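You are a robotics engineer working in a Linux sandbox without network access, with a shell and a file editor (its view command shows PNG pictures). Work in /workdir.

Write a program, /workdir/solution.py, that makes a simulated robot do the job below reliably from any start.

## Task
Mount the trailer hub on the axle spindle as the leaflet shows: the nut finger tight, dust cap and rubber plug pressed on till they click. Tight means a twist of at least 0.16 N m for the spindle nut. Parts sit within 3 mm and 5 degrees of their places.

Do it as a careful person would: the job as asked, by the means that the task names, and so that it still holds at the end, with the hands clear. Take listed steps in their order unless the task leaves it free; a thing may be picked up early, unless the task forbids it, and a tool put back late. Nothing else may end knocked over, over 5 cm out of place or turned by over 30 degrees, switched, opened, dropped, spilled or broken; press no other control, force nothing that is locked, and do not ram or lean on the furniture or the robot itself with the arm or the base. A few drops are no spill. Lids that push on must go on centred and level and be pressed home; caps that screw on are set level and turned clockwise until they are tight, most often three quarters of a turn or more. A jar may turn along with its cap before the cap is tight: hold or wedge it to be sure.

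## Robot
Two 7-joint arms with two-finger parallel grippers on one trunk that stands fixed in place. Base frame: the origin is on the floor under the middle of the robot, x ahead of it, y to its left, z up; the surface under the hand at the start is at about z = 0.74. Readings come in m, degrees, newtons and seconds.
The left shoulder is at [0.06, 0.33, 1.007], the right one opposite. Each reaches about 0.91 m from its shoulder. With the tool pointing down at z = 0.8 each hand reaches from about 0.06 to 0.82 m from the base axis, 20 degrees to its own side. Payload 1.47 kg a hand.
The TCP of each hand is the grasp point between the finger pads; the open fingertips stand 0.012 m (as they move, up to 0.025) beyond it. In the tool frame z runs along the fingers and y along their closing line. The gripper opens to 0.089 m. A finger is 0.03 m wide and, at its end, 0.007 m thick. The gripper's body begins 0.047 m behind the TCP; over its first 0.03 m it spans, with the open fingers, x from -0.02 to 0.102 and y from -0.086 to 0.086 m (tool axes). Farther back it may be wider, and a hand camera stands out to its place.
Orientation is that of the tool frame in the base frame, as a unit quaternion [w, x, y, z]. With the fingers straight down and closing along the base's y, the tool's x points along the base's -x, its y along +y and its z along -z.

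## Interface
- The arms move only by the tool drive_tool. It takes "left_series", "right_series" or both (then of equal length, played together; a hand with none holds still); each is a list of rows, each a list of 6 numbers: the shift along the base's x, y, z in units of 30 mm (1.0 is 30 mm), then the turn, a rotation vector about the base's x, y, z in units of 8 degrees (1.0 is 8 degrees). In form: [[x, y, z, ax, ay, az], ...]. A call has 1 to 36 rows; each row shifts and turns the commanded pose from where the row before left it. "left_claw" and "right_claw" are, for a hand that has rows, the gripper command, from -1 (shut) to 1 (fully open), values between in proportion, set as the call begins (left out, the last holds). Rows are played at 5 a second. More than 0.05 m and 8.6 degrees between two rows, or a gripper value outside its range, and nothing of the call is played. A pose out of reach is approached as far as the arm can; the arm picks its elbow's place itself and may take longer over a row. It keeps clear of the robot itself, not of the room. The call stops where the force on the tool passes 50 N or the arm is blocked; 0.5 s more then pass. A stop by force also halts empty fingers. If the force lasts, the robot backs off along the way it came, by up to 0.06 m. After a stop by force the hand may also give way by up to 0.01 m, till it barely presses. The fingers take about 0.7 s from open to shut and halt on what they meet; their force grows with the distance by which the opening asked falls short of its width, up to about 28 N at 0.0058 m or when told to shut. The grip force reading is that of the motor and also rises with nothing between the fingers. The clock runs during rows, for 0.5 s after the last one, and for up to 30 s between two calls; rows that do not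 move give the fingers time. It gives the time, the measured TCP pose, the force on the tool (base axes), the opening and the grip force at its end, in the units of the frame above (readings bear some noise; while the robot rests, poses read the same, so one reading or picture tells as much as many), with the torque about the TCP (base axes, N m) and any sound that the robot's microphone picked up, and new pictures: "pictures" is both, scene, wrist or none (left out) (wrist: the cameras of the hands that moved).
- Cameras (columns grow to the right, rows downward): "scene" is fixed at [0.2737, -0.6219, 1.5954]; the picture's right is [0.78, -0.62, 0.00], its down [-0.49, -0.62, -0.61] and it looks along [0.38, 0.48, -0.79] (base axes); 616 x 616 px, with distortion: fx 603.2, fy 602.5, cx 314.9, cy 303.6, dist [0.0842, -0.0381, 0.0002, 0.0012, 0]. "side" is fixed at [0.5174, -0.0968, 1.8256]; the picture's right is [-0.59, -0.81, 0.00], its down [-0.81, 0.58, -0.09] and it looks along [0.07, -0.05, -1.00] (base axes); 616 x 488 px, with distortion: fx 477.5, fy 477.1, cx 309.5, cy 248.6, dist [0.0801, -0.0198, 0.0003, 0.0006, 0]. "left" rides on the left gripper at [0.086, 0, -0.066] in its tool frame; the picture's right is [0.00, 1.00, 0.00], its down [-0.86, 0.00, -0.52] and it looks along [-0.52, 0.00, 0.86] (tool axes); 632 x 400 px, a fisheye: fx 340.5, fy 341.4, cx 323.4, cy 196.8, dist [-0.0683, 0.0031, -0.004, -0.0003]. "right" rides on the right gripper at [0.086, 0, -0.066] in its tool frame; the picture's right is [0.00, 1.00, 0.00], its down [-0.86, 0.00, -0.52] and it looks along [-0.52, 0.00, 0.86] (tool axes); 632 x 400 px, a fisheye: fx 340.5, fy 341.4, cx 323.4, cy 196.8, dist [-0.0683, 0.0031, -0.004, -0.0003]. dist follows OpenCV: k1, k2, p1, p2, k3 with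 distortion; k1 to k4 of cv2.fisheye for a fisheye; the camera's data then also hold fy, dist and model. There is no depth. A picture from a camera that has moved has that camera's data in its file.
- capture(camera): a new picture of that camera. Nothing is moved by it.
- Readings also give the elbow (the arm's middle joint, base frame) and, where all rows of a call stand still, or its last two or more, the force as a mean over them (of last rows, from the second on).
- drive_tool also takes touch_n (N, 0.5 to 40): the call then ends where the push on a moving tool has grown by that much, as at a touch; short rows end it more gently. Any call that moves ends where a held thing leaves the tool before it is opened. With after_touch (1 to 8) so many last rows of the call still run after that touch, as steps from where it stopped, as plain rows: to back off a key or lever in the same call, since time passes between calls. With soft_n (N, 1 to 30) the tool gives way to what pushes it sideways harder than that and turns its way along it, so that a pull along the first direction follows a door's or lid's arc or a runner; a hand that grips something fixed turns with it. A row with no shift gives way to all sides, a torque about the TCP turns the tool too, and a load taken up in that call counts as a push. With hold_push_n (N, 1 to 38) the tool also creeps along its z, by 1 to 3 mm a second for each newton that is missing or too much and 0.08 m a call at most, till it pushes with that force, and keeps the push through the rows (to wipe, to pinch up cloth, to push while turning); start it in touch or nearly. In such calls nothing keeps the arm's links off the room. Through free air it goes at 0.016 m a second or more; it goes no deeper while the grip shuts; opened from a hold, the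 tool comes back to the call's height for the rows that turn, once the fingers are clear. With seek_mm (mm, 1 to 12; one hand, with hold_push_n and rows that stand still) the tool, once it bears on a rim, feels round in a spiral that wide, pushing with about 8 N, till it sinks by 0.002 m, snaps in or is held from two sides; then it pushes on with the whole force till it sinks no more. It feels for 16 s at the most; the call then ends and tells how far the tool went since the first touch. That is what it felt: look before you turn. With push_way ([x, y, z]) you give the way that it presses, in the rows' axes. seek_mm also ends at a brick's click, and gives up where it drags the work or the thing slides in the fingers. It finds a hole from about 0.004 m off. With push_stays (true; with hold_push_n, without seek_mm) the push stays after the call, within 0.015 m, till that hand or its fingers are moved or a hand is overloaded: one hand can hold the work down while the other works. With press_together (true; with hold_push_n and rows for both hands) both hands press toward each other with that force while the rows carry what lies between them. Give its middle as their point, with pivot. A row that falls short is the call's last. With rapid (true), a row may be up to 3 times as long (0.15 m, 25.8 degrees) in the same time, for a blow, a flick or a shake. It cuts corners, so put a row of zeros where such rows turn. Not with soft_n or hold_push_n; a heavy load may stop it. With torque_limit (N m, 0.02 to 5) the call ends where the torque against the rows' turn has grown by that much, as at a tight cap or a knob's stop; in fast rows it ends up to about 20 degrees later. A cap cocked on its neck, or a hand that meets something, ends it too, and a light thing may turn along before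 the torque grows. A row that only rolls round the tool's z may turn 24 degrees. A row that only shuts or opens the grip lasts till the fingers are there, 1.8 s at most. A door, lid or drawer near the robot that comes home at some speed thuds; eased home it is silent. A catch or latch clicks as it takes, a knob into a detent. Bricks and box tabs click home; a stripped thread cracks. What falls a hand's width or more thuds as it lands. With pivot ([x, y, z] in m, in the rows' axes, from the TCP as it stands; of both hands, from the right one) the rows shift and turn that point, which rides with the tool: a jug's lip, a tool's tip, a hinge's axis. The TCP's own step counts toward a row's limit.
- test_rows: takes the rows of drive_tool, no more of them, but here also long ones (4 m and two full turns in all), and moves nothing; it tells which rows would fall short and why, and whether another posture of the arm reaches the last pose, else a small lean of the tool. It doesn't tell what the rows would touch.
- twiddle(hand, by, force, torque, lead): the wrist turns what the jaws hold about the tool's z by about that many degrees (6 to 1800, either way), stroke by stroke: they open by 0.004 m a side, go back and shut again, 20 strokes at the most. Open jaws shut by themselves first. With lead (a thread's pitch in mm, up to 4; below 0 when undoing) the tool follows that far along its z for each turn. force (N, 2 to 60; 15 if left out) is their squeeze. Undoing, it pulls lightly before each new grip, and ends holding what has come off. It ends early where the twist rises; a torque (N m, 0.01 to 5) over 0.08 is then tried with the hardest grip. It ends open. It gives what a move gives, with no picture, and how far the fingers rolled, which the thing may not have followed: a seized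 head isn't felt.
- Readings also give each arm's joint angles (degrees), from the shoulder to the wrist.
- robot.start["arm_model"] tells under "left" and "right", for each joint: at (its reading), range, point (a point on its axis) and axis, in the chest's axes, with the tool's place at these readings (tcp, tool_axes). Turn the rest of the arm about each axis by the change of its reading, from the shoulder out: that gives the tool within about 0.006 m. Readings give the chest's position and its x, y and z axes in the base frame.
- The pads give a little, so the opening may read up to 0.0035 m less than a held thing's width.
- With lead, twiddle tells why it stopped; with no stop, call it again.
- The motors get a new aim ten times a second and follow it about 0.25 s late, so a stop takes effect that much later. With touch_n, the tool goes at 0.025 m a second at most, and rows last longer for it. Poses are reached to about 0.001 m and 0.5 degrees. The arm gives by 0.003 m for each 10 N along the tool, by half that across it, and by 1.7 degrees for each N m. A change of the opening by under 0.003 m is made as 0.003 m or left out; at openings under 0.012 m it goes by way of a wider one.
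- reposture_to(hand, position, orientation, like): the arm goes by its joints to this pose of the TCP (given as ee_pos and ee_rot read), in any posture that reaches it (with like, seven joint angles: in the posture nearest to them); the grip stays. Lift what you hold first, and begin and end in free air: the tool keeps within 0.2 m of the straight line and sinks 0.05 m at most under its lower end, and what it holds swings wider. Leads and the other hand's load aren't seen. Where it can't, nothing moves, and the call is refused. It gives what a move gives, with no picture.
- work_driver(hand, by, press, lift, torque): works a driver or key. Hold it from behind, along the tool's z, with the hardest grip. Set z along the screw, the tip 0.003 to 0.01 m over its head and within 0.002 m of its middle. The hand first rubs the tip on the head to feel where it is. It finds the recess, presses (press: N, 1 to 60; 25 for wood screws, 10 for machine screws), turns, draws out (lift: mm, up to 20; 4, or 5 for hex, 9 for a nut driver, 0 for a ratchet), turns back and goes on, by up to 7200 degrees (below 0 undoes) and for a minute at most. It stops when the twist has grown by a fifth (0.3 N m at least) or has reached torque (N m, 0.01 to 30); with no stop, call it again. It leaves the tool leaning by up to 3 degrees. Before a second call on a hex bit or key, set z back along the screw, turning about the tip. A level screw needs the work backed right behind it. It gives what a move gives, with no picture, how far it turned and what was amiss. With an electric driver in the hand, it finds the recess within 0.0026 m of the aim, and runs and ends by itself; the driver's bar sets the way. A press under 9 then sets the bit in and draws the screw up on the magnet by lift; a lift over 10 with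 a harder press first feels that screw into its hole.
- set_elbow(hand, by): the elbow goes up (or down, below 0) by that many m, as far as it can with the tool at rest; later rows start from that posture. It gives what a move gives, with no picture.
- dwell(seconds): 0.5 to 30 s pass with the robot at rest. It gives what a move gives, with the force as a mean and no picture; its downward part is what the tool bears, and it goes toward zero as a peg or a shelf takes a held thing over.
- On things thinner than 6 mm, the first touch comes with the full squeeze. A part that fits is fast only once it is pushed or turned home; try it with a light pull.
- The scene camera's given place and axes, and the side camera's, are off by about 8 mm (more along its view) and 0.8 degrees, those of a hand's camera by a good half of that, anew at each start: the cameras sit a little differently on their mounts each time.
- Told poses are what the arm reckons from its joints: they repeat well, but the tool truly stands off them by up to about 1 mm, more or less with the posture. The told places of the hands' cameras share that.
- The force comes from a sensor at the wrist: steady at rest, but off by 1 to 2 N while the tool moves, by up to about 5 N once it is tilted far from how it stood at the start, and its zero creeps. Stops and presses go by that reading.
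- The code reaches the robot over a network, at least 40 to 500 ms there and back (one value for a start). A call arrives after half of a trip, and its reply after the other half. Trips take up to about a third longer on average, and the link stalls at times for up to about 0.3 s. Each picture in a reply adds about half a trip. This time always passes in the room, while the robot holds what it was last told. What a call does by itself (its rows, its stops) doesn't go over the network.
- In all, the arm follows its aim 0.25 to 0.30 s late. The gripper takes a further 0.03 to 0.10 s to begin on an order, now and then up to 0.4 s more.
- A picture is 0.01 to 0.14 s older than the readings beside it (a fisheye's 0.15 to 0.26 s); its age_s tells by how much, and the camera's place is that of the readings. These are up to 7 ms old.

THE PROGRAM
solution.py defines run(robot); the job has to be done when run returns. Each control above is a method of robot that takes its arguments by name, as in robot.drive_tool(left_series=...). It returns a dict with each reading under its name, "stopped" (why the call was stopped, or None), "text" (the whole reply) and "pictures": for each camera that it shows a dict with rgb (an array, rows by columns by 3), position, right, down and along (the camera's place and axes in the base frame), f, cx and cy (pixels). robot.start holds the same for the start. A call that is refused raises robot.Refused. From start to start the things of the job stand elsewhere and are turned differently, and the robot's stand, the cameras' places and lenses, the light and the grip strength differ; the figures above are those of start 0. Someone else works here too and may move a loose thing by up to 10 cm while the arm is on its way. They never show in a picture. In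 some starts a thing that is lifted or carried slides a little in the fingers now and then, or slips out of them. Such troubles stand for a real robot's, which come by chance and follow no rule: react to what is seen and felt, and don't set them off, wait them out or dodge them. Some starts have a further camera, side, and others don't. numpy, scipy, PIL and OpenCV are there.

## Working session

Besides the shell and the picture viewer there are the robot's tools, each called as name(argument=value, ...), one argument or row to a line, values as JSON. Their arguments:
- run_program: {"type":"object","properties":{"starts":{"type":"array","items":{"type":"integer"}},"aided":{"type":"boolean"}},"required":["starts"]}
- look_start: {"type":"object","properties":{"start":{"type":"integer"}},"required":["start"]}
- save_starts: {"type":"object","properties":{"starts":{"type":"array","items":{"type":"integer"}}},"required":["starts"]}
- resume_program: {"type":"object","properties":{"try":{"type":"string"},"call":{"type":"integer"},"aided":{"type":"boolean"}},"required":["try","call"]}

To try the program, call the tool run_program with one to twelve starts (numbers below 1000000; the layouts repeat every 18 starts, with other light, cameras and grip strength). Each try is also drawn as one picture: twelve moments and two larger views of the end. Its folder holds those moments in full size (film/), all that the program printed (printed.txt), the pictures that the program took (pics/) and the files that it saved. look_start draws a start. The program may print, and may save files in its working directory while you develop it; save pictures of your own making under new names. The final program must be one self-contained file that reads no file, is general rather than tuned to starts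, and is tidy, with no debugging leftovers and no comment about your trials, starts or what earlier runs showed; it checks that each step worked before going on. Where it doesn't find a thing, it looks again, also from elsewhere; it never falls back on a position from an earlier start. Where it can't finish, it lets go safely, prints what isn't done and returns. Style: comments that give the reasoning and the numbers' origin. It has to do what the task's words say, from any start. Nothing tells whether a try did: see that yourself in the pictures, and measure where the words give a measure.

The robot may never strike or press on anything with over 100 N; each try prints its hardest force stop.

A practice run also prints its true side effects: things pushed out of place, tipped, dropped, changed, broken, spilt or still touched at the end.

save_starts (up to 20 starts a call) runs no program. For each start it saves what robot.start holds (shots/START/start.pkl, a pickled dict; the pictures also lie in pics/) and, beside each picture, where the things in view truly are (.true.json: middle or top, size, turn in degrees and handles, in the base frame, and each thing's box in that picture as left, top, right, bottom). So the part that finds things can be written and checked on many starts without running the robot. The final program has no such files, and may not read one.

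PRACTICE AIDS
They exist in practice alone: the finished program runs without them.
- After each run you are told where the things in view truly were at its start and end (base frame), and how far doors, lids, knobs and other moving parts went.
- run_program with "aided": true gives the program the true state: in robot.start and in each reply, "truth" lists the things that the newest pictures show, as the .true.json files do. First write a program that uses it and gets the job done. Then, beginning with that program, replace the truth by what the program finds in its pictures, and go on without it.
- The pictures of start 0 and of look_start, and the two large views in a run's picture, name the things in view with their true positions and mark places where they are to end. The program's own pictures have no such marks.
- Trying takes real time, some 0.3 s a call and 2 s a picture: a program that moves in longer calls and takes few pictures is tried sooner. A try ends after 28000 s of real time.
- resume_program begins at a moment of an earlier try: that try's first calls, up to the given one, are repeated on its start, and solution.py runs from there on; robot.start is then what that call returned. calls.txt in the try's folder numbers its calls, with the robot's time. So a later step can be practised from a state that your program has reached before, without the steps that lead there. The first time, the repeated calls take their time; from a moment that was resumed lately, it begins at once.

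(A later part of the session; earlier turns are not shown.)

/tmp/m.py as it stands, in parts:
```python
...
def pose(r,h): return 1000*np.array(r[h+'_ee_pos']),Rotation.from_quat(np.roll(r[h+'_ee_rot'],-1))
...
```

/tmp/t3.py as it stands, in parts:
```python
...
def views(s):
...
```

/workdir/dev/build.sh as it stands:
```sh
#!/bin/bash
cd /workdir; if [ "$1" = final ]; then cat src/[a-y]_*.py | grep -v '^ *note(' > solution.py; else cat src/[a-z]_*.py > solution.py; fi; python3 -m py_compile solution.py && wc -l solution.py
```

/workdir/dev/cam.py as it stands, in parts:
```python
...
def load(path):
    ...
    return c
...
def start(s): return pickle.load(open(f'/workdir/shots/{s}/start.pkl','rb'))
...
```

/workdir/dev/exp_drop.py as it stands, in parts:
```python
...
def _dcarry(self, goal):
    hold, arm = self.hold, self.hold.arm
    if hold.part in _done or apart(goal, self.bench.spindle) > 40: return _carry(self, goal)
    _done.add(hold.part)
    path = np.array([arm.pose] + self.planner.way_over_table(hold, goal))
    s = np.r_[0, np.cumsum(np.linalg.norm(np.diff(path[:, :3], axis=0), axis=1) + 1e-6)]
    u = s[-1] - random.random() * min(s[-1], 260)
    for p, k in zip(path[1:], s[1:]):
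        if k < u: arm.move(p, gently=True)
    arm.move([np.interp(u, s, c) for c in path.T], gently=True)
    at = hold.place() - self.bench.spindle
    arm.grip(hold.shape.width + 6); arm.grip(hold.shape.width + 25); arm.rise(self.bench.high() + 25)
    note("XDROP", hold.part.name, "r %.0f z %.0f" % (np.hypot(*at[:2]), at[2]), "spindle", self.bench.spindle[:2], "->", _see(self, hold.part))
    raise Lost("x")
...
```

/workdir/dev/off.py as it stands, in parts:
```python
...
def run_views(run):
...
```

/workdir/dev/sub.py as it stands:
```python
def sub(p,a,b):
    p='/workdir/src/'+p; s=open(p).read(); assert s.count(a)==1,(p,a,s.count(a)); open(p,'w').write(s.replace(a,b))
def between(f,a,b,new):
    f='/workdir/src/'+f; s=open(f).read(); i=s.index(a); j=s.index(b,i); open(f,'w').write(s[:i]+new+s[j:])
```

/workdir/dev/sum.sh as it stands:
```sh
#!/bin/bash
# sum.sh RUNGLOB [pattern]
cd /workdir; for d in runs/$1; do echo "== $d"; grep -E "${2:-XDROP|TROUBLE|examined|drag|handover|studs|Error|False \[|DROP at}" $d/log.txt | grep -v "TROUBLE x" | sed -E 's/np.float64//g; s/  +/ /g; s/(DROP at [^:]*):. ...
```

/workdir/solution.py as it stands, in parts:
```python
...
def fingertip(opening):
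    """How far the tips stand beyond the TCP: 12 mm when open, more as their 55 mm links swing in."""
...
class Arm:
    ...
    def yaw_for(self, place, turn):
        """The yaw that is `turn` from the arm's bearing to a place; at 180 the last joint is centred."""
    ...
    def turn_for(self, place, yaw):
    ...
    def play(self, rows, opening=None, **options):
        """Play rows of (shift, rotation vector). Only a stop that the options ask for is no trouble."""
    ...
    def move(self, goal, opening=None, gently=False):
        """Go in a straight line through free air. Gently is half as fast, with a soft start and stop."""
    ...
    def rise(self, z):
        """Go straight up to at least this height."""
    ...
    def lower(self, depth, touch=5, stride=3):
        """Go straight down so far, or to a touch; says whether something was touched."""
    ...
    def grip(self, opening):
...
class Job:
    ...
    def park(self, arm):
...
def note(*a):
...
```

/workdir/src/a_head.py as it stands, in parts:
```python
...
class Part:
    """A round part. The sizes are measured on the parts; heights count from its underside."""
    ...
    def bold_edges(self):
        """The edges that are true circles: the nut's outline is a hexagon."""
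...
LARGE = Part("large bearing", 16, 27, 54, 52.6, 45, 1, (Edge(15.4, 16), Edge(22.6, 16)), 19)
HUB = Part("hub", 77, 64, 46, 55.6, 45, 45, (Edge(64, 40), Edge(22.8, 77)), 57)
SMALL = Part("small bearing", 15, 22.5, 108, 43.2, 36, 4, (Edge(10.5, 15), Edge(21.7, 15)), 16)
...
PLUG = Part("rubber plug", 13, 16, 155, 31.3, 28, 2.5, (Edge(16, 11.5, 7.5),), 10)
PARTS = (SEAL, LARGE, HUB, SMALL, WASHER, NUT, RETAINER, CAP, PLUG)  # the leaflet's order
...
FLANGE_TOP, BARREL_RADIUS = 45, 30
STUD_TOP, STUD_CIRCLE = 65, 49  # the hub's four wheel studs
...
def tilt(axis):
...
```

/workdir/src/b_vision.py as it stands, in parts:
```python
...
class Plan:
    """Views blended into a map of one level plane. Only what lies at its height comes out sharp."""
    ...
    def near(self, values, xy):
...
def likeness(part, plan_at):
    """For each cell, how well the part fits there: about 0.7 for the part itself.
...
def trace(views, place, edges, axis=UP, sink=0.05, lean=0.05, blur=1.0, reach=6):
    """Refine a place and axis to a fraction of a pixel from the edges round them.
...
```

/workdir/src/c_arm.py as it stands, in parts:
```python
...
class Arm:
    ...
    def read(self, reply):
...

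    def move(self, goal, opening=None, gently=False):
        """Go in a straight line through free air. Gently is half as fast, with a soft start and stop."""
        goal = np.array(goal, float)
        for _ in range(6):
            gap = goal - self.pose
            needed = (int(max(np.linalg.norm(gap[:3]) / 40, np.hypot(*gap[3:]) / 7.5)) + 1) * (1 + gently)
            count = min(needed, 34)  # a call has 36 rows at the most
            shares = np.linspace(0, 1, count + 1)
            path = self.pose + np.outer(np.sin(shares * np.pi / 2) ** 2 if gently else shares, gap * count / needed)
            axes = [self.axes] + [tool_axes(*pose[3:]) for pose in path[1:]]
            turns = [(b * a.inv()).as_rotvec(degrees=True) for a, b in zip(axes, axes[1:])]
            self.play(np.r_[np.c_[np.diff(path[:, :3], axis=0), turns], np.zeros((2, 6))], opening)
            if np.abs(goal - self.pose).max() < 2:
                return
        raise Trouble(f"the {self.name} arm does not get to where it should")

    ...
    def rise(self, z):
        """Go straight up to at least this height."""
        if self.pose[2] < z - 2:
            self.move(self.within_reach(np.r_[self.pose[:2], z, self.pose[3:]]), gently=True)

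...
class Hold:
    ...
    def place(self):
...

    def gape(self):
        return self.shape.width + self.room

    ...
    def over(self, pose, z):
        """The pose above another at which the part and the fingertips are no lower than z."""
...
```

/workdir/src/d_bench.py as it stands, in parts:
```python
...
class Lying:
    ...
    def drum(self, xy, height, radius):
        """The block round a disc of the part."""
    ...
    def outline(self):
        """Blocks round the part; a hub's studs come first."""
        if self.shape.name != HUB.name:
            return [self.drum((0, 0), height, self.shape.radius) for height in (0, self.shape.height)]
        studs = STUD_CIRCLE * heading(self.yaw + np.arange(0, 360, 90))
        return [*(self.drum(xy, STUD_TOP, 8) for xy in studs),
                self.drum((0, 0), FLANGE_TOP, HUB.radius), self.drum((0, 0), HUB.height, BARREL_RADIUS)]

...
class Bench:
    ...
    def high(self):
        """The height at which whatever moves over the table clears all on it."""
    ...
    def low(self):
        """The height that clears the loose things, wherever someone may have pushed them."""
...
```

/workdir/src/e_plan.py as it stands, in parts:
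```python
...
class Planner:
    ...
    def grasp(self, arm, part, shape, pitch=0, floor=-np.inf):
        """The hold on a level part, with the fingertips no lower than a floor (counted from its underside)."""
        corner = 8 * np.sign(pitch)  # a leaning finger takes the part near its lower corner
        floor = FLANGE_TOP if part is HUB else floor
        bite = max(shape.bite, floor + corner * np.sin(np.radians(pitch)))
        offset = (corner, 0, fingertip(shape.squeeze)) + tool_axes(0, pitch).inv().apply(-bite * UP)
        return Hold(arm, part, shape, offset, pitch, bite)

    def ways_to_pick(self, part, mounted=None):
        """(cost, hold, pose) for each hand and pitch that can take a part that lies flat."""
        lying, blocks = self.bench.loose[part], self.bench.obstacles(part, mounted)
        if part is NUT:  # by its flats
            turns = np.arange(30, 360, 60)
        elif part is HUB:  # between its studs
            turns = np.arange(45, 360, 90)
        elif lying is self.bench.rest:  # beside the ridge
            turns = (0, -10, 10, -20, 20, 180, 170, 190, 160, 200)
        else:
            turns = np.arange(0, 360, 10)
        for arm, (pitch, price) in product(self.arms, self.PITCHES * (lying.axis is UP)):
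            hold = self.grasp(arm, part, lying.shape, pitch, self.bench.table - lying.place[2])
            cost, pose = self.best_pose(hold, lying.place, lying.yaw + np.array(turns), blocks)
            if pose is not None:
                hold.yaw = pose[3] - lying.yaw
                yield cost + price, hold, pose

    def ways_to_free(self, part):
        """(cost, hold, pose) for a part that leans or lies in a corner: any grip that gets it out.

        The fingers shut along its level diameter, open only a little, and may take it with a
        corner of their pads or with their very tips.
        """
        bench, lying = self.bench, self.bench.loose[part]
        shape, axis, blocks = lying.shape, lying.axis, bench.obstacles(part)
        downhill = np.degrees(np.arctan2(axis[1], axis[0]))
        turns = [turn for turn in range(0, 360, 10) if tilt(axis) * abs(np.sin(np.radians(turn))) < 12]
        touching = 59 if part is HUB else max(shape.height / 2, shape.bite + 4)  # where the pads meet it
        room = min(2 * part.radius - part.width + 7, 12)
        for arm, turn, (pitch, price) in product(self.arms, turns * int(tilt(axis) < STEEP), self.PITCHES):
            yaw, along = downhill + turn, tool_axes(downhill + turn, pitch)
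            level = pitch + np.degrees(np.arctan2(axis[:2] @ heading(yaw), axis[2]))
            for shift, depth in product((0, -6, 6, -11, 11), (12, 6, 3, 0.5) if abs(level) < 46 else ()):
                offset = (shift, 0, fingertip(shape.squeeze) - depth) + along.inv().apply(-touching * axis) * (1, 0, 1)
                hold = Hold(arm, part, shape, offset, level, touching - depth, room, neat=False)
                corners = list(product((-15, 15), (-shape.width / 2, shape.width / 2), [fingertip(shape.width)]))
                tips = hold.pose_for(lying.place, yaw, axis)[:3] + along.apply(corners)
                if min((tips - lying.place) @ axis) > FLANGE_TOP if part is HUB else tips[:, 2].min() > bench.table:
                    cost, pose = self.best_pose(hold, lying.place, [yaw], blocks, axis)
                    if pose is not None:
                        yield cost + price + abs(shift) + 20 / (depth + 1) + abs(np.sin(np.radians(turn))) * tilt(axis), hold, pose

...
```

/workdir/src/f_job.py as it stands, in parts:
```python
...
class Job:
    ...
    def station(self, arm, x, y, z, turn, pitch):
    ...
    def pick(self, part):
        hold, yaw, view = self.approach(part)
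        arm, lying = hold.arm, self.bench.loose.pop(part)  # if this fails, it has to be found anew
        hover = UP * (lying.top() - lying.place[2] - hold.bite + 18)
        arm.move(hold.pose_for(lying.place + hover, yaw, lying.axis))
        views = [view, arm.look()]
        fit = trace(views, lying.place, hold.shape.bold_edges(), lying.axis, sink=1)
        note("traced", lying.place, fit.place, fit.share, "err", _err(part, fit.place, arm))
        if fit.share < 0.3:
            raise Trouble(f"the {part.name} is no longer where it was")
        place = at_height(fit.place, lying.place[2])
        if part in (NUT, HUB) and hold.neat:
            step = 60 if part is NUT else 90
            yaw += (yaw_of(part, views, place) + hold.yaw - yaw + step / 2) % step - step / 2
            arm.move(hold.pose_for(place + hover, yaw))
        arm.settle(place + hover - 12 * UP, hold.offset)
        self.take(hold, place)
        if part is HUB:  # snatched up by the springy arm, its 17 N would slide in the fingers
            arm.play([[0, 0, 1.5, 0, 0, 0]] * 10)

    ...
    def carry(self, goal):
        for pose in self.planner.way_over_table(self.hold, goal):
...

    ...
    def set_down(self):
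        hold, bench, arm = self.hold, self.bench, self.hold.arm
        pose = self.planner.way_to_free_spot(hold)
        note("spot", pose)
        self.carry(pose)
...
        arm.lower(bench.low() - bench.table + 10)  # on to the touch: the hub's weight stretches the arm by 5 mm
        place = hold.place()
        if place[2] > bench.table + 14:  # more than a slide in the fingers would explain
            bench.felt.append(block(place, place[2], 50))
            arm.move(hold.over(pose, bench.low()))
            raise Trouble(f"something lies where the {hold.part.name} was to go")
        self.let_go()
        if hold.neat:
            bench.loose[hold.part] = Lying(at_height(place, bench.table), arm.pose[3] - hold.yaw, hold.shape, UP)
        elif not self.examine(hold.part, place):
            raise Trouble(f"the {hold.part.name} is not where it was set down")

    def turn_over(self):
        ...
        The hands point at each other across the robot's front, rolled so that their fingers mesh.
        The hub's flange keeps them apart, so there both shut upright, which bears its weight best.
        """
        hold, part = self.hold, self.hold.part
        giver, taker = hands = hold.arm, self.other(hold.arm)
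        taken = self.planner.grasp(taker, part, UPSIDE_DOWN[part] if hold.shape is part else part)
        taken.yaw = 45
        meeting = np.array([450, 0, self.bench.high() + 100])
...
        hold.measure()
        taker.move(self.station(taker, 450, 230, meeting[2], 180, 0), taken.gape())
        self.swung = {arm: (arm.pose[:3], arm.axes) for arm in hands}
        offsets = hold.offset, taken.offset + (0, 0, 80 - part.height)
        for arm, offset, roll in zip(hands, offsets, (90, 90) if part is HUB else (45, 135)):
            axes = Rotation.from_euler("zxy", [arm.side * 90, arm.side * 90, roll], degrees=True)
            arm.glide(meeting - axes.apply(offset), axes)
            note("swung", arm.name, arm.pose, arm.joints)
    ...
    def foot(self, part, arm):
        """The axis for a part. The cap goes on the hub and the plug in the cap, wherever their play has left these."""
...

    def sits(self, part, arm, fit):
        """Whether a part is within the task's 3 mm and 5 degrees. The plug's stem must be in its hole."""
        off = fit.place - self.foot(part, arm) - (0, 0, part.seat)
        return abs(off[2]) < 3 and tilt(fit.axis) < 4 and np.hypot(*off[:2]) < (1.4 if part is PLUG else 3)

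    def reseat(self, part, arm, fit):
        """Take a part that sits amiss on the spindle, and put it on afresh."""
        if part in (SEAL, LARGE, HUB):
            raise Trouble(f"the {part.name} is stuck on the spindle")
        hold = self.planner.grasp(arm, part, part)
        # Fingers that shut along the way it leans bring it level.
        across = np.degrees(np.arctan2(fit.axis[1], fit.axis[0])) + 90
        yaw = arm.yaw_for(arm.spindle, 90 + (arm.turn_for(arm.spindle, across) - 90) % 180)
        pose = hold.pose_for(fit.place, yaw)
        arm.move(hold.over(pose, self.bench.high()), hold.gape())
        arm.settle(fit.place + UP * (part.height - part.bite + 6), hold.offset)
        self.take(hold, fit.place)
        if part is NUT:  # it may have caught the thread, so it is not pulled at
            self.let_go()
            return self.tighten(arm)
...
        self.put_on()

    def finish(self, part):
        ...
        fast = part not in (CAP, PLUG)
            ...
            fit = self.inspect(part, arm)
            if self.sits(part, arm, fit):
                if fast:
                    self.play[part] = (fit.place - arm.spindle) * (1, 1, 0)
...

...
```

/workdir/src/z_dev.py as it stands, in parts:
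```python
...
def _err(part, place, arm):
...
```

```bash
cd /workdir && cat runs/027_start143/log.txt | cut -c1-220
```

```text
29 45 45 0 0 None 30/55.1/0 30/55.1/7 32/53.9/12 32/53.9/16 32/53.9/16 33/53.9/16 32/53.9/14 32/53.9/16 | 33
54 45 0 0 0 None 30/53.9/-1 29/53.9/5 30/53.9/15 30/53.9/16 30/53.9/16 32/53.9/14 30/53.9/16 30/53.9/16 | 30
79 45 45 90 0 None 30/53.9/-0 29/53.9/8 30/53.9/15 30/53.9/16 30/53.9/16 28/53.9/16 30/53.9/16 30/53.9/16 | 30
104 45 45 9 0 None 30/55.7/-0 30/55.1/6 33/53.9/10 33/53.9/13 34/53.9/16 32/53.9/15 34/53.9/17 34/53.9/16 | 34
130 45 45 -9 0 None 29/56.0/-0 30/56.0/7 29/56.0/16 33/55.7/14 36/55.7/14 42/53.9/9 42/53.9/13 42/53.9/16 | 42
155 45 45 0 7 None 31/55.7/-1 30/55.7/5 30/55.7/14 36/53.9/10 36/53.9/13 37/53.9/16 38/53.9/16 36/53.9/16 | 37
181 53 45 0 0 None 38/54.5/-3 38/53.9/5 38/53.9/15 38/53.9/16 39/53.9/16 38/53.9/16 38/53.9/16 38/53.9/16 | 38
   198 [play<_exp] stopped in row 2 (right hand): the held thing left the tool; the commanded pose is now the measured one
   DROP at [0.3413, 0.4396, 1.04] [0.5135, -0.0528, 0.8408]: grease seal [ 474 -237  744] t0; large bearing [588  96 748] t0; trailer hub [512 -52 778] t0; small bearing [ 443 -507  747] t0; thrust washer [ 609 -322  762
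202 59 45 0 0 None 44/53.9/-0 44/53.9/7 44/53.9/15 47/53.9/15 50/53.9/15 LOST | 62
228 45 45 0 0 None 29/53.9/-0 29/53.9/7 30/53.9/15 31/53.9/16 30/53.9/16 30/53.9/16 30/53.9/16 31/53.9/15 | 30
END grease seal [ 474 -237  744] t0; large bearing [588  96 748] t0; trailer hub [512 -52 778] t0; small bearing [ 443 -507  747] t0; thrust washer [ 609 -322  762] t0; nut retainer [ 570 -455  745] t0; spindle nut [480 
```

```bash
cd /workdir && grep "choose hub" runs/026*/log.txt; python3 - <<'E'
import pickle
c=pickle.load(open('/workdir/runs/027_start143/calls.pkl','rb'))
print([t for t in c[30][4]['truth'] if 'hub' in t['name']])
E
cat > dev/exp_hub.py <<'E'

def _exp(robot):
    job = Job(robot); arm = job.arms[0]
    def hub():
        t = [t for t in robot.capture(camera=arm.name)["truth"] if t["name"] == "trailer hub"][0]
        return 1000 * np.array(t["centre"]), t
    job.park(job.arms[1])
    c = 1000 * np.array([t for t in robot.start["truth"] if t["name"] == "trailer hub"][0]["centre"])
    arm.move([c[0], c[1], 930, arm.yaw_for(c, 180), 0])
    for dyaw, lift in ((0, 0), (6, 0), (9, 0), (12, 0), (15, 0), (-9, 0), (-12, 0), (-15, 0), (15, 1), (-15, 1), (12, 1), (-12, 1), (9, 1), (0, 1)):
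        c, t = hub(); y0 = [v for k, v in t.items() if k.startswith("turn") or k == "yaw"][0] + 45
        yaw = arm.yaw_for(c, 135 + (arm.turn_for(c, y0) - 135) % 90) + dyaw
        xy = c[:2]
        arm.move([*xy, 860, yaw, 0], 74)
        arm.move([*xy, 835, yaw, 0], gently=True)
        touched = arm.lower(835 - (739.8 + 45 + fingertip(45)))
        arm.grip(45); out = []
        def log(): c, t = hub(); out.append("%.0f/%.1f/%.0f/%s" % (arm.pose[2] - c[2], arm.opening, -arm.force[2], [v for k, v in t.items() if k.startswith("turn") or k == "yaw"][0] + 45 - y0))
        log()
        if lift:
            try:
                arm.play([[0, 0, 1.5, 0, 0, 0]] * 10); log()
                arm.play([[0, 0, 25, 0, 0, 0], [0, 0, -25, 0, 0, 0]] * 2); log()
                arm.play([[0, 0, 45, 0, 0, 0], [0, 0, -45, 0, 0, 0]] * 2); log()
                arm.lower(hub()[0][2] - 778 + 6, touch=14)
            except Lost: out.append("LOST")
        note(dyaw, touched, *out)
        arm.grip(74); arm.rise(860)
E
dev/build.sh; cat dev/exp_hub.py >> solution.py
```

```text
runs/026_start143/log.txt:142 choose hub right [ 504.5   -55.5   807.82 -157.88    0.  ] True [ 0.    0.   68.32] 0
runs/026_start144/log.txt:122 choose hub left [700.12  29.03 810.3  114.99 -10.  ] True [-16.06   0.    69.  ] -10
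[{'name': 'trailer hub', 'centre': [0.506, -0.054, 0.778], 'size': [0.128, 0.128, 0.077], 'yaw': 18.0, 'tilt': 0, 'foot_top_z': [0.74, 0.817]}]
1672 solution.py
```

```bash
cd /workdir && sed -i 's/\[0\] + 45 - y0/[0] - y0/; s/== "yaw"\]\[0\] + 45$/== "yaw"][0]/' dev/exp_hub.py && grep -n '"yaw"' dev/exp_hub.py | cut -c1-250 && dev/build.sh && cat dev/exp_hub.py >> solution.py
```

```text
11:        c, t = hub(); y0 = [v for k, v in t.items() if k.startswith("turn") or k == "yaw"][0]
18:        def log(): c, t = hub(); out.append("%.0f/%.1f/%.0f/%s" % (arm.pose[2] - c[2], arm.opening, -arm.force[2], [v for k, v in t.items() if k.startswith("turn") or k == "yaw"][0] - y0))
1672 solution.py
```

run_program(
  starts=[143],
  aided=true,
)

```text
start 143: the program ran to its end; ended at 261 s after 166 calls; force stops 0; side effects: none; picture: runs/028_start143/film.png
truly, at the start (base frame, m): grease seal middle [0.474, -0.237, 0.744], turned 61.0 degrees; large bearing middle [0.588, 0.096, 0.748], turned -29.0 degrees; trailer hub middle [0.504, -0.055, 0.778], turned 24.0 degrees; small bearing middle [0.443, -0.507, 0.747], turned -94.0 degrees; thrust washer middle [0.609, -0.322, 0.762], turned -82.0 degrees; nut retainer middle [0.57, -0.455, 0.745], turned 131.0 degrees; spindle nut middle [0.48, 0.084, 0.747], turned -105.0 degrees; dust cap middle [0.513, -0.657, 0.76], turned -83.0 degrees; grease plug middle [0.645, -0.061, 0.746], turned -164.0 degrees; washer rest middle [0.609, -0.322, 0.75], turned -82.0 degrees
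truly, at the end (base frame, m): grease seal middle [0.474, -0.237, 0.744], turned 61.0 degrees; large bearing middle [0.588, 0.096, 0.748], turned -29.0 degrees; trailer hub middle [0.584, -0.012, 0.778], turned 16.0 degrees; small bearing middle [0.443, -0.507, 0.747], turned -94.0 degrees; thrust washer middle [0.609, -0.322, 0.762], turned -82.0 degrees; nut retainer middle [0.57, -0.455, 0.745], turned 131.0 degrees; spindle nut middle [0.48, 0.084, 0.747], turned -105.0 degrees; dust cap middle [0.513, -0.657, 0.76], turned -83.0 degrees; grease plug middle [0.645, -0.061, 0.746], turned -164.0 degrees; leaflet middle [0.803, -0.126, 0.873], turned -90.0 degrees; washer rest middle [0.609, -0.322, 0.75], turned -82.0 degrees
166 calls; []
```

```bash
cd /workdir && cat runs/028_start143/log.txt | cut -c1-160
```

```text
8 0 False 30/44.7/0/-1.0
16 6 False 30/55.7/-0/0.0
24 9 False 29/55.1/-0/-1.0
32 12 False 30/54.8/-0/0.0
40 15 False 29/53.9/-0/0.0
48 -9 False 30/55.1/0/0.0
56 -12 False 30/54.5/-0/0.0
64 -15 False 30/53.9/-1/0.0
80 15 False 29/53.9/-0/0.0 29/53.9/16/0.0 37/53.9/17/0.0 46/53.9/13/0.0
97 -15 False 30/53.9/-0/0.0 31/53.9/16/0.0 42/53.9/14/0.0 47/53.9/13/0.0
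114 12 False 30/54.8/0/0.0 30/53.9/16/-3.0 41/53.9/14/-3.0 46/53.9/14/-3.0
131 -12 False 30/54.8/-0/0.0 31/53.9/16/3.0 44/53.9/14/3.0 48/53.9/13/3.0
148 9 False 30/55.1/-0/0.0 28/53.9/18/-6.0 39/53.9/16/-6.0 48/53.9/13/-6.0
   162 [play<_exp] stopped in row 3 (right hand): the held thing left the tool; the commanded pose is now the measured one
   DROP at [0.3413, 0.4397, 1.04] [0.582, -0.0125, 0.8404]: grease seal [ 474 -237  744] t0; large bearing [588  96 748] t0; trailer hub [584 -12 778] t0; small
163 0 False 29/56.0/-1/0.0 34/56.0/16/0.0 57/50.8/-4/-1.0 LOST
END grease seal [ 474 -237  744] t0; large bearing [588  96 748] t0; trailer hub [584 -12 778] t0; small bearing [ 443 -507  747] t0; thrust washer [ 609 -322  
```

```bash
cd /workdir && cat > /tmp/a.py <<'E'
def note(*a): pass
exec(open('/workdir/dev/off.py').read())
for run in sys.argv[1:]:
    calls,W,get=run_views(run); log=open(f'/workdir/runs/{run}/log.txt').read(); out=[]
    for l in log.split('\n'):
        m=re.match(r'(\d+) choose (.*?) (left|right) ',l)
        if m: part=[p for p in PARTS if p.name==m[2]][0]
        m=re.match(r'(\d+) traced \[(.*?)\] \[(.*?)\] (\S+) err (\[.*?\]|-)( t\d+)?',l)
        if m:
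            v=get(int(m[1])); place=np.array(m[3].split(),float); place[2]=float(m[2].split()[2])
            plan_at=cache(lambda h: Plan([v],place,part.radius+8,place[2]+h))
            sc=plan_at(0).near(likeness(part,plan_at),place)
            sh=trace([v],place,part.bold_edges(),sink=1,reach=2).share
            e=np.hypot(*np.array(m[5][1:-1].split(),float)[:2]) if m[5]!='-' else -1
            out.append(f"{part.name[:5]} {sh:.2f}/{sc:.2f}"+(f" MOVED{e:.0f}" if e>4 else '')+(m[6] if m[6] and m[6]!=' t0' else ''))
    print(run,'; '.join(out))
E
python3 /tmp/a.py 025_start145 025_start146 025_start147 & python3 /tmp/a.py 025_start148 025_start149 026_start143 026_start144 024_start137; wait
```

```text
025_start145 greas 0.95/0.68; large 0.95/0.62; hub 0.93/0.47; small 0.29/-0.52 MOVED62; small 0.97/0.73; washe 0.99/0.85; nut 1.00/0.57; nut r 0.95/0.72; dust  0.78/0.66; rubbe 0.95/0.72
025_start146 greas 0.97/0.73; large 0.39/-0.56 MOVED57; large 0.93/0.52; large 0.93/0.52; hub 0.91/0.52; small 0.92/0.64; small 0.92/0.66; washe 0.97/0.77; nut 1.00/0.63; nut r 0.92/0.77; dust  0.74/0.67; dust  0.77/0.67; rubbe 1.00/0.75
025_start147 greas 0.40/-0.64 MOVED67; greas 0.97/0.70; large 0.96/0.50; hub 0.93/0.50; small 1.00/0.72; washe 0.93/0.78; nut 1.00/0.61; nut r 0.97/0.73; dust  0.74/0.61; rubbe 1.00/0.75
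025_start148 greas 0.99/0.69; large 0.96/0.55; hub 0.87/0.50; small 0.96/0.74; washe 0.97/0.82; nut 1.00/0.75; nut r 0.91/0.82; dust  0.77/0.65; rubbe 1.00/0.72
025_start149 greas 0.96/0.69; large 0.33/-0.53 MOVED60; large 0.99/0.66; hub 0.89/0.53; small 0.92/0.68; washe 0.94/0.81; nut 1.00/0.68; nut r 0.97/0.79; dust  0.77/0.59; rubbe 1.00/0.80
right [4.05 4.02 2.84 0.27 0.41 0.  ] 739.1645541162775
left [-1.52 -1.06 13.   -0.07 -0.13 -0.02] 739.8318880221898
026_start143 greas 0.38/-0.59 MOVED72; greas 0.96/0.75; large 0.99/0.65; hub 0.84/0.45; small 0.93/0.69; washe 1.00/0.83; nut 1.00/0.68; nut r 0.89/0.75; dust  0.80/0.73; rubbe 1.00/0.72
026_start144 greas 0.93/0.69; large 0.97/0.65; hub 0.87/0.53; small 0.94/0.73; washe 0.97/0.73; nut 1.00/0.62; nut r 0.97/0.78; dust  0.78/0.69; rubbe 0.97/0.72
024_start137 greas 0.96/0.71; greas 0.98/0.72; large 0.98/0.56; large 1.00/0.79; hub 0.93/0.48; hub 0.54/0.16 t180; small 0.96/0.75; small 0.79/0.00 t180; small 0.98/-0.04; washe 0.93/0.84; washe 0.99/0.77; washe 0.95/0.77; nut 1.00/0.63; nut 0.28/-0.57 MOVED83; nut 0.97/0.55; nut r 0.85/0.69; nut r 0.82/0.72; dust  0.75/0.80
```

```bash
cd /workdir && python3 - <<'E'
import sys; sys.path.insert(0,'dev')
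from sub import *
f='c_arm.py'
between(f,"    def move(","            axes = [self.axes]",'''    def move(self, goal, opening=None, slower=1):
        """Go in a straight line through free air. A slower move also starts and stops softly."""
        goal = np.array(goal, float)
        for _ in range(6 * slower):
            gap = goal - self.pose
            needed = int(max(slower * np.linalg.norm(gap[:3]) / 40, min(slower, 2) * np.hypot(*gap[3:]) / 7.5)) + slower
            count = min(needed, 34)  # a call has 36 rows at the most
            shares = np.linspace(0, 1, count + 1)
            path = self.pose + np.outer(np.sin(shares * np.pi / 2) ** 2 if slower > 1 else shares, gap * count / needed)
''')
sub(f,"self.pose[3:]]), gently=True)","self.pose[3:]]), slower=2)")
sub(f,'''    def gape(self):''','''    def move(self, goal):
        """The hub's 17 N are close to what a weak grip bears, so it must not be jolted at all."""
        self.arm.move(goal, slower=4 if self.part is HUB else 2)

    def gape(self):''')
f='f_job.py'
sub(f,"self.hold.arm.move(pose, gently=True)","self.hold.move(pose)")
sub(f,"arm.move(hold.over(pose, bench.low()), gently=True)","hold.move(hold.over(pose, bench.low()))")
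sub(f,'''            arm.move(hold.over(pose, bench.low()))
''','''            hold.move(hold.over(pose, bench.low()))
''')
sub(f,"giver.move(hold.over(giver.pose, self.bench.high()), gently=True)","hold.move(hold.over(giver.pose, self.bench.high()))")
sub(f,"giver.move(self.station(giver, 450, 230, meeting[2], 180, 0), gently=True)","hold.move(self.station(giver, 450, 230, meeting[2], 180, 0))")
sub(f,"arm.move(hold.over(pose, self.bench.high()), gently=True)","hold.move(hold.over(pose, self.bench.high()))")
sub(f,'''        fit = trace(views, lying.place, hold.shape.bold_edges(), lying.axis, sink=1)
        note("traced", lying.place, fit.place, fit.share, "err", _err(part, fit.place, arm))
        if fit.share < 0.3:
''','''        fit, now = (trace(some, lying.place, hold.shape.bold_edges(), lying.axis, sink=1) for some in (views, views[1:]))
        note("traced", lying.place, fit.place, now.share, "err", _err(part, fit.place, arm))
        if now.share < (0.5 if hold.neat else 0.3):  # the wood's grain gives up to 0.4, a part in the open over 0.7
''')
sub(f,'''# snatched up by the springy arm, its 17 N would slide in the fingers''','''# the springy arm would snatch it up''')
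between(f,"    def sits(","    def reseat(",'''    def sits(self, part, arm, fit, sideways):
        """Whether a part is within the task's 3 mm of its height and 5 degrees of level, and so near the axis."""
        off = fit.place - self.foot(part, arm) - (0, 0, part.seat)
        return abs(off[2]) < 3 and tilt(fit.axis) < 4 and np.hypot(*off[:2]) < sideways

''')
sub(f,'''            if self.sits(part, arm, fit):
''','''            # The plug is only pressed with its stem in the hole.
            if self.sits(part, arm, fit, 1.4 if part is PLUG and not fast else 3):
''')
f='e_plan.py'
between(f,"        corner = 8 * np.sign(pitch)","        offset = (corner",'''        lean = np.sin(np.radians(pitch))
        corner = 8 * np.sign(pitch)  # a leaning finger takes the part near its lower corner
        if part is HUB:  # there it has to be centred between the studs, half way up them
            corner, floor = 10 * lean, FLANGE_TOP
        bite = max(shape.bite, floor + (15 - abs(corner)) * abs(lean))
''')
sub(f,'''        elif part is HUB:  # between its studs
            turns = np.arange(45, 360, 90)
''','''        elif part is HUB:  # between its studs, by two of its barrel's twelve flats: on corners it twists and slides
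            turns = np.add.outer(np.arange(0, 360, 90), (33, 57)).ravel()
''')
f='d_bench.py'
sub(f,"self.drum(xy, STUD_TOP, 8)","self.drum(xy, STUD_TOP, 6.5)")
f='a_head.py'
sub(f,'HUB = Part("hub", 77, 64, 46, 55.6, 45, 45,','HUB = Part("hub", 77, 64, 46, 54.5, 45, 45,')
E
sed -i 's/arm.move(p, gently=True)/hold.move(p)/; s/arm.move(\(\[np.interp.*\]\), gently=True)/hold.move(\1)/' dev/exp_drop.py; grep -n "gently" src/*.py dev/exp_drop.py; grep -n "def take" -B22 src/f_job.py | head -40
```

```text
163-        raise Trouble(f"the {part.name} does not lie still")
164-
165-    def pick(self, part):
166-        hold, yaw, view = self.approach(part)
167-        arm, lying = hold.arm, self.bench.loose.pop(part)  # if this fails, it has to be found anew
168-        hover = UP * (lying.top() - lying.place[2] - hold.bite + 18)
169-        arm.move(hold.pose_for(lying.place + hover, yaw, lying.axis))
170-        views = [view, arm.look()]
171-        fit, now = (trace(some, lying.place, hold.shape.bold_edges(), lying.axis, sink=1) for some in (views, views[1:]))
172-        note("traced", lying.place, fit.place, now.share, "err", _err(part, fit.place, arm))
173-        if now.share < (0.5 if hold.neat else 0.3):  # the wood's grain gives up to 0.4, a part in the open over 0.7
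174-            raise Trouble(f"the {part.name} is no longer where it was")
175-        place = at_height(fit.place, lying.place[2])
176-        if part in (NUT, HUB) and hold.neat:
177-            step = 60 if part is NUT else 90
178-            yaw += (yaw_of(part, views, place) + hold.yaw - yaw + step / 2) % step - step / 2
179-            arm.move(hold.pose_for(place + hover, yaw))
180-        arm.settle(place + hover - 12 * UP, hold.offset)
181-        self.take(hold, place)
182-        if part is HUB:  # the springy arm would snatch it up
183-            arm.play([[0, 0, 1.5, 0, 0, 0]] * 10)
184-
185:    def take(self, hold, place):
```

```bash
cd /workdir && python3 - <<'E'
import sys; sys.path.insert(0,'dev')
from sub import *
f='e_plan.py'
sub(f,'''            for shift, depth in product((0, -6, 6, -11, 11), (12, 6, 3, 0.5) if''','''            price += abs(np.sin(np.radians(turn))) * tilt(axis)
            if part is HUB:  # by its flats, if it can be
                price += 2 * abs((yaw - lying.yaw + 15) % 30 - 15)
            for shift, depth in product((0, -6, 6, -11, 11), (12, 6, 3, 0.5) if''')
sub(f,''' + 20 / (depth + 1) + abs(np.sin(np.radians(turn))) * tilt(axis), hold''',''' + 20 / (depth + 1), hold''')
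E
dev/build.sh; cat dev/exp_drop.py >> solution.py
```

```text
1682 solution.py
```

run_program(
  starts=[143,131,136,137],
  aided=true,
)

```text
start 143: the program ran to its end; ended at 1651 s after 598 calls; force stops 0; side effects: none; picture: runs/029_start143/film.png
truly, at the start (base frame, m): grease seal middle [0.474, -0.237, 0.744], turned 61.0 degrees; large bearing middle [0.588, 0.096, 0.748], turned -29.0 degrees; trailer hub middle [0.504, -0.055, 0.778], turned 24.0 degrees; small bearing middle [0.443, -0.507, 0.747], turned -94.0 degrees; thrust washer middle [0.609, -0.322, 0.762], turned -82.0 degrees; nut retainer middle [0.57, -0.455, 0.745], turned 131.0 degrees; spindle nut middle [0.48, 0.084, 0.747], turned -105.0 degrees; dust cap middle [0.513, -0.657, 0.76], turned -83.0 degrees; grease plug middle [0.645, -0.061, 0.746], turned -164.0 degrees; washer rest middle [0.609, -0.322, 0.75], turned -82.0 degrees
truly, at the end (base frame, m): grease seal middle [0.61, -0.18, 0.789], turned 94.0 degrees; large bearing middle [0.594, -0.032, 0.748], turned -63.0 degrees; trailer hub middle [0.504, -0.055, 0.778], turned 24.0 degrees; small bearing middle [0.443, -0.507, 0.747], turned -94.0 degrees; thrust washer middle [0.609, -0.322, 0.762], turned -82.0 degrees; nut retainer middle [0.57, -0.455, 0.745], turned 131.0 degrees; spindle nut middle [0.48, 0.084, 0.747], turned -105.0 degrees; dust cap middle [0.513, -0.657, 0.76], turned -83.0 degrees; grease plug middle [0.645, -0.061, 0.746], turned -164.0 degrees; washer rest middle [0.609, -0.322, 0.75], turned -82.0 degrees
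Not done, as a part slipped out of the right hand. Still to be mounted: large bearing, hub, small bearing, washer, nut, nut retainer, dust cap, rubber plug
598 calls; ['72 TROUBLE x', '172 TROUBLE x', '234 TROUBLE the large bearing is not seen on the spindle', '307 TROUBLE a part slipped out of the right hand', '367 TROUBLE the large bearing is not seen on the spindle', '438 TROUBLE the fingers met something on their way down to the large bearing']

start 131: the program ran to its end; ended at 1189 s after 536 calls; force stops 0; side effects: none; picture: runs/029_start131/film.png
truly, at the start (base frame, m): grease seal middle [0.445, -0.435, 0.744], turned -138.0 degrees; large bearing middle [0.444, 0.071, 0.748], turned 151.0 degrees; trailer hub middle [0.604, 0.121, 0.778], turned -128.0 degrees; small bearing middle [0.635, -0.234, 0.747], turned -20.0 degrees; thrust washer middle [0.586, -0.355, 0.762], turned -104.0 degrees; nut retainer middle [0.465, -0.539, 0.745], turned 152.0 degrees; spindle nut middle [0.438, 0.31, 0.747], turned 27.0 degrees; dust cap middle [0.439, -0.254, 0.76], turned 34.0 degrees; grease plug middle [0.608, -0.013, 0.746], turned 58.0 degrees
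truly, at the end (base frame, m): 
Not done, as the large bearing is not seen on the spindle. Still to be mounted: large bearing, hub, small bearing, washer, nut, nut retainer, dust cap, rubber plug
536 calls; ['86 TROUBLE x', '150 TROUBLE the grease seal is no longer where it was', '228 TROUBLE x', '275 TROUBLE the large bearing is not seen on the spindle', '331 TROUBLE the large bearing is not seen on the spindle', '375 TROUBLE the large bearing is not seen on the spindle']

start 136: the program ran to its end; ended at 1291 s after 587 calls; force stops 0; side effects: hb hub on the floor; picture: runs/029_start136/film.png
truly, at the start (base frame, m): grease seal middle [0.792, -0.439, 0.744], turned 32.0 degrees; large bearing middle [0.507, 0.197, 0.748], turned -173.0 degrees; trailer hub middle [0.509, -0.138, 0.778], turned 96.0 degrees; small bearing middle [0.461, -0.314, 0.747], turned -83.0 degrees; thrust washer middle [0.663, -0.201, 0.762], turned -81.0 degrees; nut retainer middle [0.618, -0.292, 0.745], turned 37.0 degrees; spindle nut middle [0.513, 0.304, 0.747], turned -158.0 degrees; dust cap middle [0.509, -0.466, 0.76], turned -6.0 degrees; grease plug middle [0.491, 0.404, 0.746], turned -86.0 degrees
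truly, at the end (base frame, m): 
Not done, as the hub is not seen on the spindle. Still to be mounted: hub, small bearing, washer, nut, nut retainer, dust cap, rubber plug
587 calls; ['84 TROUBLE the grease seal is no longer where it was', '129 TROUBLE x', '158 TROUBLE the right arm does not get to where it should', '164 TROUBLE the right arm does not get to where it should', '230 TROUBLE x', '275 TROUBLE the large bearing is not seen on the spindle']

start 137: the program ran to its end; ended at 1644 s after 786 calls; force stops 0; side effects: none; picture: runs/029_start137/film.png
truly, at the start (base frame, m): grease seal middle [0.693, -0.182, 0.744], turned -16.0 degrees; large bearing middle [0.566, 0.352, 0.748], turned -165.0 degrees; trailer hub middle [0.477, 0.201, 0.778], turned 90.0 degrees; small bearing middle [0.614, -0.349, 0.747], turned 132.0 degrees; thrust washer middle [0.537, -0.157, 0.762], turned -85.0 degrees; nut retainer middle [0.615, -0.091, 0.745], turned -84.0 degrees; spindle nut middle [0.521, -0.072, 0.747], turned 166.0 degrees; dust cap middle [0.408, -0.184, 0.76], turned 117.0 degrees; grease plug middle [0.497, 0.085, 0.746], turned -134.0 degrees
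truly, at the end (base frame, m): grease seal middle [0.61, 0.02, 0.789], turned 15.0 degrees; large bearing middle [0.61, 0.02, 0.802], turned -176.0 degrees; trailer hub middle [0.611, 0.02, 0.824], turned -87.0 degrees; small bearing middle [0.61, 0.02, 0.855], turned -11.0 degrees; thrust washer middle [0.58, -0.069, 0.741], turned -56.0 degrees; nut retainer middle [0.662, -0.15, 0.745], turned 31.0 degrees; spindle nut middle [0.521, -0.072, 0.747], turned 166.0 degrees; dust cap middle [0.408, -0.184, 0.76], turned 117.0 degrees; grease plug middle [0.497, 0.085, 0.746], turned -134.0 degrees
Not done, as the washer is not in the hand. Still to be mounted: washer, nut, nut retainer, dust cap, rubber plug
786 calls; ['87 TROUBLE x', '133 TROUBLE a part slipped out of the right hand', '169 TROUBLE the grease seal is no longer where it was', '248 TROUBLE x', '383 TROUBLE x', '452 TROUBLE x']
```

```bash
cd /workdir; dev/sum.sh '029*'
```

```text
== runs/029_start131
86 XDROP grease seal r 140 z 92 spindle [ 508.75 -130.75] -> [ 475. -261. 766.] t63
134 examined grease seal True [ 474.84 -260.81 765.55] 60.00 true [ 475. -261. 766.] t63
134 drag grease seal right [ 461.15 -257.9 814.05 -160. 0. ] [ 48.91 -10.4 0. ]
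146 examined grease seal True [ 500.2 -265.79 743.63] 0.00 true [ 501. -265. 744.] t180
150 TROUBLE the grease seal is no longer where it was
181 examined grease seal True [ 476.66 -361.88 743.63] 0.00 true [ 477. -362. 744.] t180
 DROP at [0.3396, 0.4406, 1.0402] [0.4685, -0.0064, 0.8568]
228 XDROP large bearing r 130 z 92 spindle [ 508.75 -130.75] -> None
275 TROUBLE the large bearing is not seen on the spindle
331 TROUBLE the large bearing is not seen on the spindle
375 TROUBLE the large bearing is not seen on the spindle
432 TROUBLE the large bearing is not seen on the spindle
476 TROUBLE the large bearing is not seen on the spindle
534 TROUBLE the large bearing is not seen on the spindle
== runs/029_start136
84 TROUBLE the grease seal is no longer where it was
107 examined grease seal True [ 790.97 -435.99 743.85] 0.00 true [ 791. -437. 744.] t0
 DROP at [0.3407, 0.4392, 1.0408] [0.6947, -0.1218, 0.9068]
129 XDROP grease seal r 98 z 141 spindle [660.25 -29.75] -> [ 828. -119. 744.] t180
152 examined grease seal True [ 827.48 -118.34 743.85] 0.00 true [ 828. -119. 744.] t180
158 TROUBLE the right arm does not get to where it should
164 TROUBLE the right arm does not get to where it should
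 DROP at [0.3407, 0.4392, 1.0409] [0.605, 0.0527, 0.8754]
230 XDROP large bearing r 99 z 111 spindle [660.25 -29.75] -> [607. 125. 748.] t0
275 TROUBLE the large bearing is not seen on the spindle
304 examined large bearing True [606.67 124.85 747.85] 0.00 true [607. 125. 748.] t0
 DROP at [0.34, 0.4398, 1.0393] [0.5752, -0.0904, 0.9345]
352 XDROP hub r 104 z 126 spindle [660.25 -29.75] -> None
391 TROUBLE the hub is not seen on the spindle
429 TROUBLE the hub is not seen on the spindle
468 TROUBLE the hub is not seen on the spindle
506 TROUBLE the hub is not seen on the spindle
545 TROUBLE the hub is not seen on the spindle
585 TROUBLE the hub is not seen on the spindle
== runs/029_start137
 DROP at [0.34, 0.4404, 1.0401] [0.6712, -0.1266, 0.8542]
87 XDROP grease seal r 158 z 91 spindle [610.25 19.25] -> [ 673. -124. 744.] t0
119 examined grease seal True [ 672.45 -123.36 744.11] 0.00 true [ 673. -124. 744.] t0
 DROP at [0.3396, 0.4404, 1.0403] [0.6721, -0.1235, 0.853]
133 TROUBLE a part slipped out of the right hand
165 examined grease seal True [ 673.34 -127.16 744.11] 0.00 true [ 673. -128. 744.] t0
169 TROUBLE the grease seal is no longer where it was
201 examined grease seal True [ 730.67 -162.21 744.11] 0.00 true [ 731. -163. 744.] t0
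 DROP at [0.6009, 0.0884, 0.9041] [0.3392, -0.439, 1.0395]
248 XDROP large bearing r 70 z 139 spindle [610.25 19.25] -> [599. 83. 758.] t0
297 examined large bearing True [598.57 82.93 757.93] 0.37 true [599. 83. 758.] t0
297 choose large bearing left [598.59 82.95 778.25 131.79 0. ] False [-0.04 0. 28.32] -0.32
319 examined large bearing True [639.92 189.36 748.11] 0.00 true [640. 189. 748.] t0
 DROP at [0.5618, 0.0848, 0.9719] [0.3393, -0.4401, 1.0407]
383 XDROP hub r 82 z 165 spindle [610.25 19.25] -> [479. 228. 778.] t0
406 examined hub True [478.68 227.61 778.61] 0.00 true [479. 228. 778.] t0
452 XDROP small bearing r 121 z 87 spindle [610.25 19.25] -> [609. -98. 747.] t0
483 examined small bearing True [608.83 -97.2 747.61] 0.00 true [609. -98. 747.] t0
527 XDROP washer r 111 z 65 spindle [610.25 19.25] -> [565. -80. 741.] t0
559 examined washer True [565.09 -79.62 741.61] 0.00 true [565. -80. 741.] t0
 DROP at [0.3402, 0.4386, 1.041] [0.5694, -0.0884, 0.769]
574 TROUBLE a part slipped out of the right hand
597 examined washer True [560.69 -72.37 741.61] 0.00 true [561. -73. 741.] t0
597 drag washer right [ 570.67 -80.42 767. -280. 10. ] [ 46.98 -17.1 0. ]
609 examined washer True [572.03 -74.61 741.61] 0.00 true [572. -75. 741.] t0
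609 choose washer right [572.03 -72.52 768.04 -90. -20. ] False [-11.51 0. 25.52] -20.00
620 TROUBLE the washer is not in the hand
652 examined washer True [576.36 -73.29 741.61] 0.00 true [576. -74. 741.] t0
664 TROUBLE the washer is not in the hand
689 examined washer True [577.51 -70.82 741.61] 0.00 true [578. -72. 741.] t0
701 TROUBLE the washer is not in the hand
732 examined washer True [578.33 -68.12 741.61] 0.00 true [579. -69. 741.] t0
744 TROUBLE the washer is not in the hand
770 examined washer True [580.04 -68.41 741.61] 0.00 true [580. -69. 741.] t0
782 TROUBLE the washer is not in the hand
== runs/029_start143
 DROP at [0.3404, 0.4401, 1.0398] [0.537, -0.211, 0.8555]
72 XDROP grease seal r 79 z 92 spindle [ 609.75 -181.25] -> [ 551. -211. 754.] t180
104 examined grease seal True [ 551.22 -212.39 755.06] 1.13 true [ 551. -211. 754.] t180
104 choose grease seal right [ 551.27 -212.42 775.38 -121.18 0. ] False [-0.05 0. 24.32] -0.73
127 examined grease seal True [ 481.81 -370.71 743.73] 0.00 true None
172 XDROP large bearing r 95 z 93 spindle [ 609.75 -181.25] -> [604. -77. 748.] t0
234 TROUBLE the large bearing is not seen on the spindle
295 examined large bearing True [604.08 -78.39 747.73] 0.00 true [604. -77. 748.] t0
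295 choose large bearing right [ 604.08 -78.39 768.05 -160. 0. ] False [ 0. 0. 28.32] 0.00
 DROP at [0.34, 0.4406, 1.0396] [0.6024, -0.0785, 0.8087]
307 TROUBLE a part slipped out of the right hand
367 TROUBLE the large bearing is not seen on the spindle
428 examined large bearing True [603.17 -79.24 747.73] 0.00 true [603. -78. 748.] t0
428 choose large bearing right [ 603.17 -79.24 768.05 -160. 0. ] False [ 0. 0. 28.32] 0.00
438 TROUBLE the fingers met something on their way down to the large bearing
509 TROUBLE the large bearing is not seen on the spindle
570 examined large bearing True [603.05 -79.43 747.73] 0.00 true [603. -78. 748.] t0
570 drag large bearing right [ 603.05 -79.43 779.99 -160. 0. ] [-8.68 49.24 0. ]
582 examined large bearing True [596.04 -32. 747.73] 0.00 true [596. -31. 748.] t0
 DROP at [0.3411, 0.4397, 1.0404] [0.5953, -0.0323, 0.8076]
594 TROUBLE a part slipped out of the right hand
```

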